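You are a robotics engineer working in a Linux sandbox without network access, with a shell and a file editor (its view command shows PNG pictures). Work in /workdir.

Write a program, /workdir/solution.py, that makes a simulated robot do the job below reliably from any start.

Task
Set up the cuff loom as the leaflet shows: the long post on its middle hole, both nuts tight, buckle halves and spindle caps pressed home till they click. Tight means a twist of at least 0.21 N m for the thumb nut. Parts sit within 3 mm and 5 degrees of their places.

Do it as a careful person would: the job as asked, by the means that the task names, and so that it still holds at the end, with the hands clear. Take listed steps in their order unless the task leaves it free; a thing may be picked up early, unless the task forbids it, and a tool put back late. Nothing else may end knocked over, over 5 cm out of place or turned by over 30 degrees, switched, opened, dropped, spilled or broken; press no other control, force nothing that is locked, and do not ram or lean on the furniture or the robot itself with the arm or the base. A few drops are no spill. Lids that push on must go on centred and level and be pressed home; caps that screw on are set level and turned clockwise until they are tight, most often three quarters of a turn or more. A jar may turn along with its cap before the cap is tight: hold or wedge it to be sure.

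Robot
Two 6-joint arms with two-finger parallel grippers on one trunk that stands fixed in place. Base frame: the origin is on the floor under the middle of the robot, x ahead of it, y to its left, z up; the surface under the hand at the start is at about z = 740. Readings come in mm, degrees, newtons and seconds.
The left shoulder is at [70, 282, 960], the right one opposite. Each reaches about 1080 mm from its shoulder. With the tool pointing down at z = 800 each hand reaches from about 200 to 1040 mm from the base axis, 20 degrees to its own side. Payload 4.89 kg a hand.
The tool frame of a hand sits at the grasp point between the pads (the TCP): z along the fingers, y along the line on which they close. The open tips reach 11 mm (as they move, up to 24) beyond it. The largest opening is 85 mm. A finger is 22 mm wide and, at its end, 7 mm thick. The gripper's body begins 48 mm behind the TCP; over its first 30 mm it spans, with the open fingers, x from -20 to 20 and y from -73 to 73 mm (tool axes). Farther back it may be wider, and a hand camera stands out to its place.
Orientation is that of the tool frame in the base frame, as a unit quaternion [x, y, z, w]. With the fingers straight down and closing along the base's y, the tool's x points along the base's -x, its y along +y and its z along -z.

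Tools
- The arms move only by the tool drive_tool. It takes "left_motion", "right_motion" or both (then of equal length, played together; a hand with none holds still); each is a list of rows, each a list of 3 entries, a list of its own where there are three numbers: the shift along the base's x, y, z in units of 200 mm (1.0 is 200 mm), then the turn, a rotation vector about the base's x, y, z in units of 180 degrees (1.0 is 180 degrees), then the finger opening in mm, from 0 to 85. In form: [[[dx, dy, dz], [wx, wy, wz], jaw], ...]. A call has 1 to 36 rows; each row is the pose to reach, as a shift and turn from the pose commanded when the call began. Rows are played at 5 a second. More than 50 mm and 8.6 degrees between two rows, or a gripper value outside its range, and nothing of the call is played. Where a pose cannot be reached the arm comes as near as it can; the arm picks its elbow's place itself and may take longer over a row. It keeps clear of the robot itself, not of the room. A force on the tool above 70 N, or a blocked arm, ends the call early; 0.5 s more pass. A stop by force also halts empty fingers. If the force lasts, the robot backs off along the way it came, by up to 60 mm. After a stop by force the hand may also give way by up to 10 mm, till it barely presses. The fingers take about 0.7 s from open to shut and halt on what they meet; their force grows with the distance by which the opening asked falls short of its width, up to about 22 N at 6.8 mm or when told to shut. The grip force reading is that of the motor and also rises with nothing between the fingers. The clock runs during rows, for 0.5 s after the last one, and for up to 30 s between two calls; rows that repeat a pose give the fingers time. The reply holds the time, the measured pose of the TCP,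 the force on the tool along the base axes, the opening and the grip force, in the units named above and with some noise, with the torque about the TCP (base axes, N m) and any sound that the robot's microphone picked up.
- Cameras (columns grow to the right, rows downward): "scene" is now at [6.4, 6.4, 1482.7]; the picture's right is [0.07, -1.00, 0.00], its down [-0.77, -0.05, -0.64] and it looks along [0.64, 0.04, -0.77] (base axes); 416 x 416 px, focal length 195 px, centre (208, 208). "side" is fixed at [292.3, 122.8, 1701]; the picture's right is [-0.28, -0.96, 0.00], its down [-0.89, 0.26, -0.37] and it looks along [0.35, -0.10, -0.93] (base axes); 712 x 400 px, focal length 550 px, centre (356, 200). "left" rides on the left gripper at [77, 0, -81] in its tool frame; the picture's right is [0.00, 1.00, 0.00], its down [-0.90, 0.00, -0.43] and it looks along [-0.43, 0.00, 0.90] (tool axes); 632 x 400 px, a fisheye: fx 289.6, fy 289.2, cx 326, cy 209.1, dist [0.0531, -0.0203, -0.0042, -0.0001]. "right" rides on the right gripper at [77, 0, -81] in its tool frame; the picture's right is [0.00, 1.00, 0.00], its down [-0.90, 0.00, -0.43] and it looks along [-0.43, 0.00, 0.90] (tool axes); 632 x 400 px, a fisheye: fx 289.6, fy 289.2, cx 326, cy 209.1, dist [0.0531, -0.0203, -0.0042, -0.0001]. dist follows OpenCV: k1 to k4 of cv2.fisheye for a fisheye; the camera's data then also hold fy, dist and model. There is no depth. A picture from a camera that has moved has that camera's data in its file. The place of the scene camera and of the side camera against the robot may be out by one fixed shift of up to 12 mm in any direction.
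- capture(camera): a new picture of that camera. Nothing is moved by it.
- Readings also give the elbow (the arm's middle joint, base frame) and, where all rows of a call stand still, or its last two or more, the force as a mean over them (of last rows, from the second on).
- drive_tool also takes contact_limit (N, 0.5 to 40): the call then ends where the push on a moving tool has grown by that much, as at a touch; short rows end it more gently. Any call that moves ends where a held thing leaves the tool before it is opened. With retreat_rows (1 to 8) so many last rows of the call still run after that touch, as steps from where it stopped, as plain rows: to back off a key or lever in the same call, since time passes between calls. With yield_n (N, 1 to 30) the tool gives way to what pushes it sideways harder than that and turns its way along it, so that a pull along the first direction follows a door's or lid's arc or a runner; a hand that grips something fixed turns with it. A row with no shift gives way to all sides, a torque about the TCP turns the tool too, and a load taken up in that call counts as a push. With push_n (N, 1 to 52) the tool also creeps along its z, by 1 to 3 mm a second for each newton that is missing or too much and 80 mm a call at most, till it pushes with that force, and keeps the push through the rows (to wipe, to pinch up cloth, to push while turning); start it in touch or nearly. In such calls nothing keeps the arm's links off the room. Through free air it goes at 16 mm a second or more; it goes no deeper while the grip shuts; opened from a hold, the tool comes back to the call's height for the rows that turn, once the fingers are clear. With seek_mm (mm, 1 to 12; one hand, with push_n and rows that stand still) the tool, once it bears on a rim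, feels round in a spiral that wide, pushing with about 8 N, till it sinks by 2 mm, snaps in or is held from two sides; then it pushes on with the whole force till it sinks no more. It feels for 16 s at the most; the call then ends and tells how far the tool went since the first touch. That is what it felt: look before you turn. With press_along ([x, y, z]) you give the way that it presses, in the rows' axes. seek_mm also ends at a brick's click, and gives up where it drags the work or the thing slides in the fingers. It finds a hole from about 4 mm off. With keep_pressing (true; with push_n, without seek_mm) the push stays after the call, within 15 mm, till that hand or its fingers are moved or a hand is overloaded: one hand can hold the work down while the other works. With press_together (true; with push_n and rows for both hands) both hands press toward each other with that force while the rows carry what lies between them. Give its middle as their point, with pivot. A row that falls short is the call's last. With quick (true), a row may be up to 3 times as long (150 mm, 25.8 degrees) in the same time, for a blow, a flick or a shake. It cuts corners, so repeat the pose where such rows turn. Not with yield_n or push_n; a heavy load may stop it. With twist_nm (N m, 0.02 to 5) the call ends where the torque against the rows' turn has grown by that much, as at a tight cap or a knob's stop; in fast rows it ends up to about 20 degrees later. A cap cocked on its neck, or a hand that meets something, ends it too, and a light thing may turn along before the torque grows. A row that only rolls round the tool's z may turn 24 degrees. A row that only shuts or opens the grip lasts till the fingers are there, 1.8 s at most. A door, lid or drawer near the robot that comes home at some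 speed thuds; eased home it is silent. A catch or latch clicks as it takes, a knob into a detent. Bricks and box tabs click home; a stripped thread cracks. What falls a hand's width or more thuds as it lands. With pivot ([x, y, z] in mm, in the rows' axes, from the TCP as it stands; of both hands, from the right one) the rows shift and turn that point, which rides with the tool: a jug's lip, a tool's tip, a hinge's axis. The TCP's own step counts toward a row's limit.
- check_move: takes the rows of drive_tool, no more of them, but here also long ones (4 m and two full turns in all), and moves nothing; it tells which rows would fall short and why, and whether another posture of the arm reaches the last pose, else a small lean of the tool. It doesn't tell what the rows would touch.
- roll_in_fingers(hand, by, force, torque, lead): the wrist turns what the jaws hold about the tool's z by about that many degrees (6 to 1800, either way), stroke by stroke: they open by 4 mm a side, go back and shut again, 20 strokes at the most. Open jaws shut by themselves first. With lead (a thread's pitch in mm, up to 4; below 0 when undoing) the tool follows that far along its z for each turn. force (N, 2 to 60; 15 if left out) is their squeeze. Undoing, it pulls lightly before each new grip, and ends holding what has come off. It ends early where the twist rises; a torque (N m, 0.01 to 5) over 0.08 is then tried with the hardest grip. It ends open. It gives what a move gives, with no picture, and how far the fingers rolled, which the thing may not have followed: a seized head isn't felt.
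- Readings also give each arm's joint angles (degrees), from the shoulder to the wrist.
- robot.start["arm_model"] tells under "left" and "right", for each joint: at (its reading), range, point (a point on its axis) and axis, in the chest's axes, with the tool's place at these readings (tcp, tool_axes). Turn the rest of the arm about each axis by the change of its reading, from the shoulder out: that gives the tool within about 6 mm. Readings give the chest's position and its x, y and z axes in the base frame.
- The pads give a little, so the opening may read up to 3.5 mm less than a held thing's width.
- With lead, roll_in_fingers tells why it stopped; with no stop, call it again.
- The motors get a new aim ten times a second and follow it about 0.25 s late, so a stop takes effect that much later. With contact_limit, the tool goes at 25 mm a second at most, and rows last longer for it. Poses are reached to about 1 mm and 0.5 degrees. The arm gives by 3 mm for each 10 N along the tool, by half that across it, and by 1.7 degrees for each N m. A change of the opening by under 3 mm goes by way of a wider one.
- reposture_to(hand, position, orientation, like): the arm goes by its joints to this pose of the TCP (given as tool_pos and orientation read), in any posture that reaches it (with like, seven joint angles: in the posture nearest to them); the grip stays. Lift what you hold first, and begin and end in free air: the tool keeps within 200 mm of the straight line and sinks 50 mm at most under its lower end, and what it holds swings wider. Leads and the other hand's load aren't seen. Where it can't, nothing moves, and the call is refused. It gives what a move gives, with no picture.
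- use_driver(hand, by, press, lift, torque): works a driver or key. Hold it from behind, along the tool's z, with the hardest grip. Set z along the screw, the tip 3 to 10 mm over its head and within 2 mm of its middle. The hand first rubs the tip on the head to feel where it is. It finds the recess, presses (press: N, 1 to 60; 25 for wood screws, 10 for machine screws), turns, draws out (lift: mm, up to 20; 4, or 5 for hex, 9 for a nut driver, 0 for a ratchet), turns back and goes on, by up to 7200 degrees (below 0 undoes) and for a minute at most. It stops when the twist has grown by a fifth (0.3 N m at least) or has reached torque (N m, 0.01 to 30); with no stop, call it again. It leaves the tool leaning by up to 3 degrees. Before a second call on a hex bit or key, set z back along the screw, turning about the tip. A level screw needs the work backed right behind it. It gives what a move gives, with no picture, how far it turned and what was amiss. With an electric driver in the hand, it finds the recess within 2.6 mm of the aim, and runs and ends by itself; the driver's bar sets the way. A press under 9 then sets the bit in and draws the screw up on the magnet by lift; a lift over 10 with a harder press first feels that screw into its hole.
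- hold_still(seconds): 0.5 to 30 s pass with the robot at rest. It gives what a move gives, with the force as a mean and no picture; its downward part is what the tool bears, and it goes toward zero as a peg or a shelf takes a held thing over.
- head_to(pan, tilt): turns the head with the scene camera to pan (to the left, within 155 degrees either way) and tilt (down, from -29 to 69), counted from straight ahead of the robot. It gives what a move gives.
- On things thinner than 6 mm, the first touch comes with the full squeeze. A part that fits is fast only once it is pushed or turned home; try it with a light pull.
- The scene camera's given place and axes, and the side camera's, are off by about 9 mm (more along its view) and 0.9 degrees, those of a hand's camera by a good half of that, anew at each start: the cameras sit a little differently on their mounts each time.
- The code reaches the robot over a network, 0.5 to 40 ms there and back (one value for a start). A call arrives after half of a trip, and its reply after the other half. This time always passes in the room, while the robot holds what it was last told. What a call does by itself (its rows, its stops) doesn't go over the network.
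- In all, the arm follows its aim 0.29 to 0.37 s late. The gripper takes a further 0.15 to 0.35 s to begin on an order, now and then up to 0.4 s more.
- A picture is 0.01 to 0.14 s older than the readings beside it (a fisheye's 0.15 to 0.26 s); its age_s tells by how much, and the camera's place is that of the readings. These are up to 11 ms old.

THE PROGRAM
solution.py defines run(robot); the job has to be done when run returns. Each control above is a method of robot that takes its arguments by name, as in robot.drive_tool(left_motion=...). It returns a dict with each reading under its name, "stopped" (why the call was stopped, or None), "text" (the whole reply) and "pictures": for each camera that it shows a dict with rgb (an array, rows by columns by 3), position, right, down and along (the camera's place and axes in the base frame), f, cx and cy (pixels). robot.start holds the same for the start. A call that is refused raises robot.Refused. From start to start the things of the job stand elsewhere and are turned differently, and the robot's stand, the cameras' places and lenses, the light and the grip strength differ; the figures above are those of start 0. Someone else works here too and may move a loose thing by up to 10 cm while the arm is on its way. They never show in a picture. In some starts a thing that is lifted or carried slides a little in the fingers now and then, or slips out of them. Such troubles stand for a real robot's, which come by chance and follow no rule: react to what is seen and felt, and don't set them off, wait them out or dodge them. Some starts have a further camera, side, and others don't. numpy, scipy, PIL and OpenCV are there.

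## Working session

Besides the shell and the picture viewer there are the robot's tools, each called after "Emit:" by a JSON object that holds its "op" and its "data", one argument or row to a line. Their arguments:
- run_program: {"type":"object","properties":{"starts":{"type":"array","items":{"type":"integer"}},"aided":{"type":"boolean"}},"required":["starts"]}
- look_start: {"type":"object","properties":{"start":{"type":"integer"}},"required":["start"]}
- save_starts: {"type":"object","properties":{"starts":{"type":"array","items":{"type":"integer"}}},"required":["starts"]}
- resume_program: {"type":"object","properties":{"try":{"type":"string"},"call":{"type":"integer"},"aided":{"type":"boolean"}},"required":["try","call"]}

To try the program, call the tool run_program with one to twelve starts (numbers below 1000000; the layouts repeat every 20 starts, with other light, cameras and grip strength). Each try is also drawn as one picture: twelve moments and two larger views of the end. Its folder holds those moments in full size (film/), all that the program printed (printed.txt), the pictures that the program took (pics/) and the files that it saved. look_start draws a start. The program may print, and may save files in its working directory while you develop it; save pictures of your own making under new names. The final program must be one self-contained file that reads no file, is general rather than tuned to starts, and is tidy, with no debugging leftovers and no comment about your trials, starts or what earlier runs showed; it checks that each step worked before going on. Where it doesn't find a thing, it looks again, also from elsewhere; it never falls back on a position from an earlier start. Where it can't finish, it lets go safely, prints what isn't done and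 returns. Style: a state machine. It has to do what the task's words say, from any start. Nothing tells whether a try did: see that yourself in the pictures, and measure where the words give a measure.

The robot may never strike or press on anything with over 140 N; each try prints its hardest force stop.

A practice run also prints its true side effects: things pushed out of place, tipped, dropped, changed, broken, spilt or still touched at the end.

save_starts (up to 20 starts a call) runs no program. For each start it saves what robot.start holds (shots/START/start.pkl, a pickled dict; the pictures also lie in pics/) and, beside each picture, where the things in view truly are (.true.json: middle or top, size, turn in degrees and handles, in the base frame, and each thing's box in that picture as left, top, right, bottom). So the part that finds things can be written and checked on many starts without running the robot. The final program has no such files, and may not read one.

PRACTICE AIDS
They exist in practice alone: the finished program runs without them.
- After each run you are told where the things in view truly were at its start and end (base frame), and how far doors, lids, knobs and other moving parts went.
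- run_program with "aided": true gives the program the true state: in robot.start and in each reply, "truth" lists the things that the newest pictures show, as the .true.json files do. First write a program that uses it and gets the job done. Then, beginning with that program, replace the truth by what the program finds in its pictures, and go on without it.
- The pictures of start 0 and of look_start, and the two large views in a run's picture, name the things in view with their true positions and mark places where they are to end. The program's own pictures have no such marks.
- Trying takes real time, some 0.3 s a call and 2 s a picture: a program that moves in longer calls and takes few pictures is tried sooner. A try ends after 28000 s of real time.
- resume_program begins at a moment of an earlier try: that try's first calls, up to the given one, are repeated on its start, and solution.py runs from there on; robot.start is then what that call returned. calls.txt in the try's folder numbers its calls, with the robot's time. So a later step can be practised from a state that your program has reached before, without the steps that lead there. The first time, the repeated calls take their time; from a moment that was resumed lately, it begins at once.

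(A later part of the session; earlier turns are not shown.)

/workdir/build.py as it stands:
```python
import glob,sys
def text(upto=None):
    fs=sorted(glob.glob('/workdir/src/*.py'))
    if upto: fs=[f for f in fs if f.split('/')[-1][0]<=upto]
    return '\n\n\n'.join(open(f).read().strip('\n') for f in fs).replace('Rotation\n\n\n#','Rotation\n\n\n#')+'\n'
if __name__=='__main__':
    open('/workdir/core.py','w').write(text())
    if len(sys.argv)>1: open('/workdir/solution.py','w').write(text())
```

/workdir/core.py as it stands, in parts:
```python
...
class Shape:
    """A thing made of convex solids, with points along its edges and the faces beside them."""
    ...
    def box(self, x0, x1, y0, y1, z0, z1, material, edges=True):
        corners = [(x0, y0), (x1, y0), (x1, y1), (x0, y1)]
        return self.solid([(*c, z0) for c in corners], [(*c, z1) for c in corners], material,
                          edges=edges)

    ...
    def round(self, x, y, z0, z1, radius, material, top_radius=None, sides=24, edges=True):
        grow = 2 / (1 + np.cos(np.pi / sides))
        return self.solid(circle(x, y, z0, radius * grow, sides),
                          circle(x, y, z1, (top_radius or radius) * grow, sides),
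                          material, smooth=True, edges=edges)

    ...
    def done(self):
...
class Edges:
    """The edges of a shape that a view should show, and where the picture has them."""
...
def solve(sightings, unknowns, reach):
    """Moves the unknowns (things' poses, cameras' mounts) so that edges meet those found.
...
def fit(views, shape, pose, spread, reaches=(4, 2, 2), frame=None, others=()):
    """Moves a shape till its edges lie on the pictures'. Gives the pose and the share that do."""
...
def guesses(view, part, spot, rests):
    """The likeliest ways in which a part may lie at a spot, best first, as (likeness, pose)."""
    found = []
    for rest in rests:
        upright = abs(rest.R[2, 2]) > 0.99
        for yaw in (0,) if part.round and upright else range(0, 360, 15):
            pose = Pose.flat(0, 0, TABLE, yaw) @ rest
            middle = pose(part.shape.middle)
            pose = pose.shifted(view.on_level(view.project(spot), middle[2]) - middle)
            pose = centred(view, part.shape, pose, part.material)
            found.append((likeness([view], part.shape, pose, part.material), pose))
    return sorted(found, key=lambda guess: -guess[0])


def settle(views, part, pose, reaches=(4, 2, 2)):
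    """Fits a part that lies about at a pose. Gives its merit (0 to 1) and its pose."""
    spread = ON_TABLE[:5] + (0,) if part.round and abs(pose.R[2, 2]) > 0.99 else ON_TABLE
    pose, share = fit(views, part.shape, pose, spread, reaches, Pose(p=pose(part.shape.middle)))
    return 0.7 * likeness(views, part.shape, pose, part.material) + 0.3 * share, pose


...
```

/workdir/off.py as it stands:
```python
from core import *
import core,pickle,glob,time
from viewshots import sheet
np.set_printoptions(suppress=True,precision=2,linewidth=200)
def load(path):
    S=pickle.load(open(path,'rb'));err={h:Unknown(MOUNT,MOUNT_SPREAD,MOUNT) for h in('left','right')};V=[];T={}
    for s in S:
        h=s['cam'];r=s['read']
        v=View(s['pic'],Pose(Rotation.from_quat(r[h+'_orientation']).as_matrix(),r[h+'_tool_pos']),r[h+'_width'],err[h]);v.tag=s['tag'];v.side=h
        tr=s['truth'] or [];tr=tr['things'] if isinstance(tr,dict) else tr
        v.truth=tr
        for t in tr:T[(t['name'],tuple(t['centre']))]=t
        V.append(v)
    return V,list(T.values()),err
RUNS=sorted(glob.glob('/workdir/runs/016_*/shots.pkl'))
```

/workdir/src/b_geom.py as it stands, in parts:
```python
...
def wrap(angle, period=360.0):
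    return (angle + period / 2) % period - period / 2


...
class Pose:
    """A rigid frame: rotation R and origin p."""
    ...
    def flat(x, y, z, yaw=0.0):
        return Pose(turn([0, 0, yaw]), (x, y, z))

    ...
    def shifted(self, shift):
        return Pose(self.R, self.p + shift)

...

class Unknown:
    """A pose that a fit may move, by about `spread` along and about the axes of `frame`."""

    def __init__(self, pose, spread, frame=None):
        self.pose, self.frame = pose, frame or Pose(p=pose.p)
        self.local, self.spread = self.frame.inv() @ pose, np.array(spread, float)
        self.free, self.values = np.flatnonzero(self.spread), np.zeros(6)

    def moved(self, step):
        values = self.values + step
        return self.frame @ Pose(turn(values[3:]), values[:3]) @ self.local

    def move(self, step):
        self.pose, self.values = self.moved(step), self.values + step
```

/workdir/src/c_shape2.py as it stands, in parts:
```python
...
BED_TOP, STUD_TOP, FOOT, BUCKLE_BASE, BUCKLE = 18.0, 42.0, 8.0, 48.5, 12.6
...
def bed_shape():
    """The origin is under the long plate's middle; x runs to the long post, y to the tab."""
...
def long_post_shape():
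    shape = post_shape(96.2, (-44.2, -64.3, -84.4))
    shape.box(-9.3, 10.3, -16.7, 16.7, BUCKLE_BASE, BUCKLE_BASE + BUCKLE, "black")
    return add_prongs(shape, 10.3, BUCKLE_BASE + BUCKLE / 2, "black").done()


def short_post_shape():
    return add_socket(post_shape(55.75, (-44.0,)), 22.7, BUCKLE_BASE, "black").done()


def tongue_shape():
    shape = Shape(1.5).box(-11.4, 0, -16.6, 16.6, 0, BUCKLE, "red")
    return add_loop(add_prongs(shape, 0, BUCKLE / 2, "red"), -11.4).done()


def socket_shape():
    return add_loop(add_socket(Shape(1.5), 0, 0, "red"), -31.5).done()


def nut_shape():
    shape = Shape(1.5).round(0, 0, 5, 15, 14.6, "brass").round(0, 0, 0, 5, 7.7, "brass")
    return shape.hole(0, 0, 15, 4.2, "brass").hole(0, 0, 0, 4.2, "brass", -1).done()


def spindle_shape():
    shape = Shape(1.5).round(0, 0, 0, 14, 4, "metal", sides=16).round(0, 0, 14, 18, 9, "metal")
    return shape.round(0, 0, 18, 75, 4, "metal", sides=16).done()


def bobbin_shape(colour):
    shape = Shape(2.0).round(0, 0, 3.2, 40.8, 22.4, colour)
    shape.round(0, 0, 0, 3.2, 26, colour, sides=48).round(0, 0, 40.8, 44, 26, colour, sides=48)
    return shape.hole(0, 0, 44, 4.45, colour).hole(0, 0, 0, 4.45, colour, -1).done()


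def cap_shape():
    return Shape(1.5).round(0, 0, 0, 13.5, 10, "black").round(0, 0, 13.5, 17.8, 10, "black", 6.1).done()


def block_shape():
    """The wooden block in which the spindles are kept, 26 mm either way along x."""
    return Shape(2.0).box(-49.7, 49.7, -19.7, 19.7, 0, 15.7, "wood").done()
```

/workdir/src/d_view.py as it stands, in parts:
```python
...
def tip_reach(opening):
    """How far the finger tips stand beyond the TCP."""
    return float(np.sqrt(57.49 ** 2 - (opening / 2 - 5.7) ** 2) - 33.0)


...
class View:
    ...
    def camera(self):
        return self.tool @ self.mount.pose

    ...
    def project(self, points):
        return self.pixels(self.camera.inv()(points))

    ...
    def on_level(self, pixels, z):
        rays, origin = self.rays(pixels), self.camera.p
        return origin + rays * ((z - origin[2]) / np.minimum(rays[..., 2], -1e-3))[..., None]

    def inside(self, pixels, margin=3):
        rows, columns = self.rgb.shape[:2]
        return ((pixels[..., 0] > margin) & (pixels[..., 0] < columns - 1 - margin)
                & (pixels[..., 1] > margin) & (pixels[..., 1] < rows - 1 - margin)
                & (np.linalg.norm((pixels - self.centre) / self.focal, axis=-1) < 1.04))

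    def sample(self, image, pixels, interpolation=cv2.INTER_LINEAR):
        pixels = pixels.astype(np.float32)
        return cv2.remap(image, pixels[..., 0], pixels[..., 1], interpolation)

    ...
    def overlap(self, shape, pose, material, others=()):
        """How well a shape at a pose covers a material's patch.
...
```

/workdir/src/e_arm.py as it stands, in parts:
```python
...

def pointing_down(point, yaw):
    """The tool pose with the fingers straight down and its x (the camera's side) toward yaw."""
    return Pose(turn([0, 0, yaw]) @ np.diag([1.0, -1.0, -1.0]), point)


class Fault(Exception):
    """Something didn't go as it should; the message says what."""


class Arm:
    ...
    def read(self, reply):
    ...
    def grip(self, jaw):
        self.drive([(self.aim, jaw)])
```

```bash
cd /workdir
cat > src/c_shape3.py <<'E'
class Kind:
    """A sort of part. It is gripped across its y, the finger tips at `grip` (its x and z)."""

    def __init__(self, name, shape, material, size, width=0.0, grip=(0, 0), is_round=False):
        self.name, self.shape, self.material, self.size = name, shape, material, size
        self.width, self.opening, self.grip, self.is_round = width, width + 16, grip, is_round
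        self.height = shape.corners[:, 2].max()

    def grasp(self, yaw):
        """The tool's pose in the part's frame."""
        return pointing_down((self.grip[0], 0, self.grip[1] + tip_reach(self.width)), yaw)


class Thing:
    def __init__(self, kind, pose):
        self.kind, self.pose = kind, pose

    @property
    def middle(self):
        return self.pose(self.kind.shape.middle)

    @property
    def body(self):
        return self.kind.shape, self.pose


BED = bed_shape()
SHORT_POST = Kind("short post", short_post_shape(), "blue", 50, 40, (0, 19.3))
LONG_POST = Kind("long post", long_post_shape(), "blue", 62, 40, (0, 19.3))
NUT = Kind("thumb nut", nut_shape(), "brass", 27, 29.5, (0, 7), True)
TONGUE = Kind("buckle tongue", tongue_shape(), "red", 33, 34, (-13, 2))
SOCKET = Kind("buckle socket", socket_shape(), "red", 36, 34, (-31, 2))
SPINDLE = Kind("spindle", spindle_shape(), "metal", 26, 8, (0, 53), True)
ORANGE = Kind("orange bobbin", bobbin_shape("orange"), "orange", 54, 52, (0, 30), True)
GREEN = Kind("green bobbin", bobbin_shape("green"), "green", 54, 52, (0, 30), True)
CAP = Kind("spindle cap", cap_shape(), "black", 20, 20, (0, 4), True)
BLOCK = Kind("spindle block", block_shape(), "wood", 62)
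IN_BLOCK = [Pose(p=(x, 0, 4)) for x in (-26, 26)]
E
python3 - <<'E'
s=open('src/e_arm.py').read()
i=s.index('def pointing_down');j=s.index('class Fault')
pd=s[i:j]
open('src/e_arm.py','w').write(s[:i]+s[j:])
s=open('src/b_geom.py').read()
s=s.replace('class Unknown:',pd+'class Unknown:')
open('src/b_geom.py','w').write(s)
s=open('src/d_view3.py').read()
s=s.replace('part.round','kind.is_round').replace('part.','kind.').replace(', part,',', kind,').replace('that a part','that a part')
open('src/d_view3.py','w').write(s)
E
cat > src/d_view3.py <<'E'
# ----------------------------------------------------------------------------- finding things

TABLE = 740.0
ON_TABLE = (10, 10, 0, 0, 0, 10)
AREA = np.array([[200.0, -620.0], [1060.0, 620.0]])


def likeness(views, kind, pose, others=()):
    """The share of overlap between a part and its colour's patches, over all views."""
    both, either = np.array([v.overlap(kind.shape, pose, kind.material, others)[:2] for v in views]).T
    if not either.any():
        return 0.0
    return float(np.average(both / np.maximum(either, 1), weights=np.sqrt(either)))


def showing(views, point, distance=600.0):
    """The views that have a point in their frame, not too far off."""
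    return [view for view in views if view.inside(view.project(point))
            and np.linalg.norm(point - view.camera.p) < distance]


def patches(view, kind):
    """Where things of a part's colour and about its size may lie."""
    mask = cv2.morphologyEx(view.mask(kind.material).astype(np.uint8), cv2.MORPH_CLOSE, np.ones((3, 3)))
    _, _, stats, middles = cv2.connectedComponentsWithStats(mask)
    spots = view.on_level(middles[1:], TABLE + 10)
    width = np.sqrt(stats[1:, 4]) * np.linalg.norm(spots - view.camera.p, axis=1) / view.focal[0]
    keep = ((stats[1:, 4] > 25) & (width > 0.35 * kind.size) & (width < 1.7 * kind.size)
            & (spots[:, :2] > AREA[0]).all(1) & (spots[:, :2] < AREA[1]).all(1))
    return list(spots[keep])


def centred(view, kind, pose, others=()):
    """Shifts a part along the table onto its colour's patch."""
    for _ in range(2):
        middle = pose(kind.shape.middle)
        shift = view.overlap(kind.shape, pose, kind.material, others)[2]
        pose = pose.shifted(view.on_level(view.project(middle) + shift, middle[2]) - middle)
    return pose


def guesses(view, kind, spot, rests):
    """The ways in which a part may lie at a spot, likeliest first, as (likeness, pose)."""
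    found = []
    for rest in rests:
        for yaw in (0,) if kind.is_round and abs(rest.R[2, 2]) > 0.99 else range(0, 360, 15):
            pose = Pose.flat(0, 0, TABLE, yaw) @ rest
            middle = pose(kind.shape.middle)
            pose = centred(view, kind, pose.shifted(view.on_level(view.project(spot), middle[2]) - middle))
            found.append((likeness([view], kind, pose), pose))
    return sorted(found, key=lambda guess: -guess[0])


def settle(views, kind, pose, others=(), spread=ON_TABLE, reaches=(4, 2, 2), frame=None):
    """Fits a part that lies about at a pose. Gives its merit (0 to 1) and its pose."""
    if kind.is_round and abs(pose.R[2, 2]) > 0.9:
        spread = (*spread[:5], 0)
    frame = frame or Pose(p=pose(kind.shape.middle))
    pose, share = fit(views, kind.shape, pose, spread, reaches, frame, others)
    if kind.material == "metal":
        return share, pose
    return 0.7 * likeness(views, kind, pose, others) + 0.3 * share, pose


def candidates(views, kind, rests, others=(), together=True):
    """All places where the views may show a part, as (merit, thing).

    With `together`, all views that have the place in frame must agree.
    """
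    spots = [(np.linalg.norm(spot - view.camera.p), spot, view) for view in views
             for spot in patches(view, kind)]
    found = []
    for _, spot, view in sorted(spots, key=lambda entry: entry[0]):
        if any(merit > 0.7 and np.linalg.norm(thing.middle - spot) < kind.size for merit, thing in found):
            continue
        for alike, pose in guesses(view, kind, spot, rests)[:3]:
            if alike > 0.45:
                merit, pose = settle([view], kind, pose, others)
                if together and merit > 0.45:
                    merit, pose = settle(showing(views, pose(kind.shape.middle)) or [view], kind, pose, others)
                found.append((merit, Thing(kind, pose)))
    return found


def ranked(found):
    """The best of each group of candidates that claim the same place, best first."""
    best = []
    for merit, thing in sorted(found, key=lambda entry: -entry[0]):
        if all(np.linalg.norm(thing.middle - other.middle) > 0.4 * (thing.kind.size + other.kind.size)
               for _, other in best):
            best.append((merit, thing))
    return best


def edge_map(views, low, high, z, step):
    """The directions of the edges that the views show on a level, as doubled-angle vectors."""
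    x, y = np.meshgrid(*(np.arange(low[k], high[k], step / 2) for k in (0, 1)))
    grid = np.stack([x, y, np.full_like(x, z)], -1)
    total, count = np.zeros(x.shape, np.complex64), np.zeros(x.shape, np.float32)
    for view in views:
        pixels = view.project(grid)
        grey = cv2.GaussianBlur(view.sample(view.colour.mean(2), pixels), (0, 0), 0.8)
        slope = (cv2.Sobel(grey, -1, 1, 0) + 1j * cv2.Sobel(grey, -1, 0, 1)) / 8
        seen = cv2.erode(view.sample(view.mask("clear").astype(np.float32), pixels), np.ones((5, 5)))
        seen *= (350 / np.linalg.norm(grid - view.camera.p, axis=2)) ** 3
        total += seen * slope ** 2 / (np.abs(slope) ** 2 + 20)
        count += seen
    total /= count + 0.2
    return cv2.GaussianBlur(np.dstack([total.real, total.imag]), (0, 0), 2.0)[::2, ::2]


def match_outline(edges, low, step, points, tangents, yaws):
    """Slides an outline over an edge map. Gives its best place for each yaw, best first."""
    half, best = int(np.linalg.norm(points[:, :2], axis=1).max() / step) + 2, []
    edges = cv2.copyMakeBorder(edges, half, half, half, half, cv2.BORDER_CONSTANT)
    for yaw in yaws:
        frame = Pose.flat(0, 0, 0, yaw)
        cells = np.round(frame(points)[:, :2] / step).astype(int) + half
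        along = frame(tangents)
        across = -(along[:, 0] + 1j * along[:, 1]) ** 2
        outline = np.zeros((2 * half + 1, 2 * half + 1, 2), np.float32)
        outline[cells[:, 1], cells[:, 0]] = np.c_[across.real, across.imag]
        _, score, _, cell = cv2.minMaxLoc(cv2.matchTemplate(edges, outline, cv2.TM_CCORR))
        best.append((score / np.linalg.norm(outline, axis=2).sum(),
                     Pose.flat(*(low + step * np.array(cell)), TABLE, yaw)))
    return sorted(best, key=lambda entry: -entry[0])


def find_bed(views, others=(), step=3.0):
    """The bed's pose and the share of its edges that the views bear out."""
    top = (np.abs(BED.points[:, 2] - BED_TOP) < 5) & (BED.faces[:, :, 2].max(1) > 0.9) & ~BED.is_hole
    top &= np.hypot(np.abs(BED.points[:, 0] + 10) - 175, BED.points[:, 1]) > 6
    edges = edge_map(views, *AREA, TABLE + BED_TOP, step)
    pose = match_outline(edges, AREA[0], step, BED.points[top], BED.tangents[top], range(0, 360, 2))[0][1]
    fits = [fit(views, BED, pose @ Pose.flat(0, 0, 0, flip), ON_TABLE, (5, 3, 2), others=others)
            for flip in (0, 180)]
    return max(fits, key=lambda entry: entry[1])


def calibrate(views, things):
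    """Finds how the cameras sit on the hands, from things that stood still for all the views."""
    unknowns = {thing: Unknown(thing.pose, (20, 20, 0, 0, 0, 0 if thing.kind.is_round else 20))
                for thing in things}
    pairs, sightings = [], []
    for thing in things:
        for view in showing(views, thing.middle, 520):
            merit, pose = settle([view], thing.kind, centred(view, thing.kind, thing.pose))
            if merit > 0.7:
                pairs.append((view, thing))
                sightings.append((Edges(view, thing.kind.shape, pose, 2), unknowns[thing]))
    everything = [*unknowns.values(), *{id(view.mount): view.mount for view in views}.values()]
    for reach in (12, 3, 2, 2) if pairs else ():
        if reach == 2:
            sightings = [(Edges(view, *thing.body, reach, [t.body for t in things if t is not thing]),
                          unknowns[thing]) for view, thing in pairs]
        solve(sightings, everything, reach)
        for thing in things:
            thing.pose = unknowns[thing].pose
    return [view for view, _ in pairs]
E
python3 - <<'E'
s=open('/workdir/src/c_shape2.py').read()
s=s.replace('''    """The wooden block in which the spindles are kept, 26 mm either way along x."""
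    return Shape(2.0).box(-49.7, 49.7, -19.7, 19.7, 0, 15.7, "wood").done()''','''    """The wooden block in which the spindles are kept."""
    return Shape(2.0).box(-49.7, 49.7, -19.7, 19.7, 0, 15.7, "wood").done()''')
open('/workdir/src/c_shape2.py','w').write(s)
E
python3 build.py && cat > t4.py <<'E'
from off import *
import sys
NAME={'red buckle tongue':'buckle tongue','red buckle socket':'buckle socket','bobbin spindle':'spindle'}
def terr(th,T):
    if th.kind is BLOCK: c=[np.mean([t['centre'] for t in T if t['name']=='bobbin spindle'],0)]
    else: c=[t['centre'] for t in T if NAME.get(t['name'],t['name'])==th.kind.name]
    return min(np.linalg.norm(th.middle[:2]-np.array(x[:2])) for x in c)
for p in RUNS[int(sys.argv[1])::2]:
    V,T,err=load(p);S=V[:6];C=[v for v in V if v.tag=='cal'];print(p);t0=time.time()
    anchors=[]
    for group in ((SHORT_POST,LONG_POST),(ORANGE,),(GREEN,),(TONGUE,SOCKET)):
        r=ranked(sum((candidates(S,k,[Pose()],together=False) for k in group),[]))
        anchors+=[t for m,t in r[:len(group)] if m>0.7]
    print(' anchors',[(t.kind.name,round(terr(t,T))) for t in anchors],'%.1fs'%(time.time()-t0));t0=time.time()
    used=calibrate(S+C,anchors);print(' cal',[sum(u is v for u in used) for v in S+C],[e.values for e in err.values()],'%.1fs'%(time.time()-t0));t0=time.time()
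    b,sh=find_bed(S+C,[t.body for t in anchors]);t=[t for t in T if 'bed' in t['name']][0]
    print(' bed %.2f'%sh,'flip %.2f'%fit(S+C,BED,b@Pose.flat(0,0,0,180),ON_TABLE,(5,3,2),others=[t.body for t in anchors])[1],b([0,31.45,0])[:2]-t['centre'][:2],wrap(b.yaw-t['yaw']),'%.1fs'%(time.time()-t0))
    others=[(BED,b)]
    for group in ((SHORT_POST,LONG_POST),(ORANGE,),(GREEN,),(TONGUE,SOCKET),(BLOCK,),(NUT,NUT),(CAP,CAP)):
        t0=time.time();r=ranked(sum((candidates(S+C,k,[Pose()],others) for k in set(group)),[]))
        print('  %-14s %.1fs'%(group[0].name,time.time()-t0),' '.join('%.2f(%.0f)'%(m,terr(t,T)) for m,t in r[:6]))
        others+=[t.body for m,t in r[:len(group)]]
E
(OMP_NUM_THREADS=1 python3 t4.py 0 > tmp/o0 2>&1 & OMP_NUM_THREADS=1 python3 t4.py 1 > tmp/o1 2>&1; wait); cat tmp/o0 tmp/o1
```

```text
/workdir/runs/016_start21/shots.pkl
 anchors [('long post', 27), ('short post', 6), ('orange bobbin', 8), ('green bobbin', 6), ('buckle tongue', 7), ('buckle socket', 9)] 2.7s
 cal [1, 3, 2, 2, 2, 3, 0, 2, 3, 3, 2, 1] [array([ 6.13,  0.42,  4.78, -0.67, -0.09,  0.05]), array([-3.38, -0.81,  1.88,  0.31, -0.29, -0.15])] 2.6s
 bed 0.78 flip 0.65 [ 0.32 -0.52] -0.24726965402010137 7.8s
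  short post     23.2s 0.86(0) 0.86(0)
  orange bobbin  0.2s 0.96(1)
  green bobbin   0.2s 0.93(1)
  buckle tongue  7.0s 0.84(1) 0.83(1)
  spindle block  4.4s 0.80(723) 0.72(0) 0.72(597) 0.44(429) 0.39(527)
  thumb nut      0.6s 0.82(0) 0.82(0) 0.53(265)
  spindle cap    3.8s 0.85(0) 0.84(0) 0.45(310) 0.44(97) 0.43(226) 0.39(253)
/workdir/runs/016_start23/shots.pkl
 anchors [('long post', 6), ('short post', 4), ('orange bobbin', 9), ('green bobbin', 7), ('buckle tongue', 7), ('buckle socket', 11)] 3.4s
 cal [3, 3, 2, 3, 2, 2, 3, 4, 3, 2, 4, 1] [array([-0.94,  6.62, -5.98, -0.42, -0.05,  0.4 ]), array([-4.67,  3.62,  0.74,  0.17,  0.06, -0.71])] 2.8s
 bed 0.79 flip 0.65 [ 0.36 -0.2 ] 0.0762037917236853 7.8s
  short post     26.7s 0.87(1) 0.82(1)
  orange bobbin  0.3s 0.92(0)
  green bobbin   0.3s 0.93(0)
  buckle tongue  13.7s 0.88(0) 0.86(0)
  spindle block  2.3s 0.75(0) 0.71(597) 0.42(531) 0.37(561)
  thumb nut      0.7s 0.83(1) 0.82(1) 0.52(218)
  spindle cap    4.2s 0.90(0) 0.87(0) 0.47(287) 0.45(399) 0.43(483) 0.43(505)
/workdir/runs/016_start29/shots.pkl
 anchors [('long post', 10), ('short post', 5), ('orange bobbin', 5), ('green bobbin', 2), ('buckle tongue', 3), ('buckle socket', 9)] 4.2s
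 cal [2, 4, 1, 3, 1, 4, 1, 4, 2, 3, 4, 2] [array([ 5.44, -1.69, -3.98,  0.21,  0.39, -0.08]), array([ 2.35, -5.76,  3.34, -0.45,  0.2 , -0.54])] 3.7s
 bed 0.80 flip 0.65 [ 0.54 -0.08] 0.03756429353364865 9.5s
  short post     30.1s 0.86(1) 0.84(0)
  orange bobbin  0.3s 0.96(0)
  green bobbin   0.2s 0.89(0)
  buckle tongue  8.1s 0.89(0) 0.86(1)
  spindle block  3.2s 0.74(1) 0.66(598) 0.38(529) 0.34(689) 0.31(444)
  thumb nut      0.8s 0.84(0) 0.80(1) 0.54(423)
  spindle cap    2.6s 0.92(0) 0.89(0) 0.47(468) 0.42(456) 0.39(412) 0.39(264)
/workdir/runs/016_start22/shots.pkl
 anchors [('short post', 9), ('long post', 5), ('orange bobbin', 7), ('green bobbin', 9), ('buckle socket', 6), ('buckle tongue', 10)] 3.8s
 cal [3, 3, 3, 3, 2, 4, 2, 3, 3, 3, 4, 2] [array([-2.93, -7.24, -6.98, -0.58,  0.09, -0.12]), array([ 4.14, -1.53, -6.8 ,  0.29,  0.3 ,  0.46])] 3.4s
 bed 0.79 flip 0.65 [0.66 0.08] 0.46481292657102813 8.5s
  short post     24.0s 0.86(0) 0.84(1)
  orange bobbin  0.2s 0.92(0)
  green bobbin   0.4s 0.91(0) 0.54(1081)
  buckle tongue  10.2s 0.85(0) 0.84(0)
  spindle block  3.9s 0.74(1) 0.41(688) 0.28(440)
  thumb nut      1.5s 0.84(1) 0.82(0) 0.63(594) 0.59(569) 0.46(617) 0.27(467)
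  spindle cap    2.6s 0.91(1) 0.89(1) 0.48(466) 0.44(276) 0.41(299) 0.41(263)
/workdir/runs/016_start26/shots.pkl
 anchors [('long post', 4), ('short post', 11), ('orange bobbin', 6), ('green bobbin', 11), ('buckle tongue', 3), ('buckle socket', 3)] 3.5s
 cal [3, 2, 1, 3, 2, 2, 0, 4, 2, 3, 2, 0] [array([ 0.64,  2.69, -9.58, -0.06,  0.34,  0.05]), array([-3.07,  5.37, -8.02, -0.17, -0.01, -0.03])] 2.8s
 bed 0.77 flip 0.62 [0.6  0.24] 0.06720716735270571 7.0s
  short post     18.7s 0.87(1) 0.83(0)
  orange bobbin  0.2s 0.95(0) 0.12(944)
  green bobbin   0.3s 0.95(0)
  buckle tongue  6.4s 0.87(1) 0.86(1)
  spindle block  6.6s 0.77(1) 0.75(598) 0.41(541) 0.31(449) 0.24(690)
  thumb nut      1.0s 0.84(0) 0.84(1) 0.54(169) 0.42(424) 0.36(561)
  spindle cap    4.7s 0.91(1) 0.90(1) 0.53(298) 0.45(619) 0.43(182) 0.38(443)
/workdir/runs/016_start37/shots.pkl
 anchors [('short post', 408), ('short post', 5), ('orange bobbin', 5), ('green bobbin', 6), ('buckle socket', 5), ('buckle tongue', 5)] 3.9s
 cal [2, 3, 3, 2, 1, 3, 2, 2, 3, 3, 1, 2] [array([-1.19, -2.51, -5.85,  0.11, -0.02,  0.66]), array([-3.91,  2.  ,  6.5 , -0.23,  0.52, -0.09])] 3.0s
 bed 0.82 flip 0.65 [-0.3  -0.16] -0.06385667788705973 9.4s
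  short post     29.6s 0.87(0) 0.83(0)
  orange bobbin  0.4s 0.95(0) 0.41(830)
  green bobbin   0.4s 0.95(1) 0.17(574)
  buckle tongue  7.5s 0.90(0) 0.87(0)
  spindle block  3.9s 0.78(1) 0.66(597) 0.44(444)
  thumb nut      0.8s 0.85(1) 0.85(1) 0.57(347) 0.48(256) 0.39(496)
  spindle cap    1.7s 0.91(1) 0.89(0) 0.52(241) 0.44(309) 0.44(38) 0.39(197)
```

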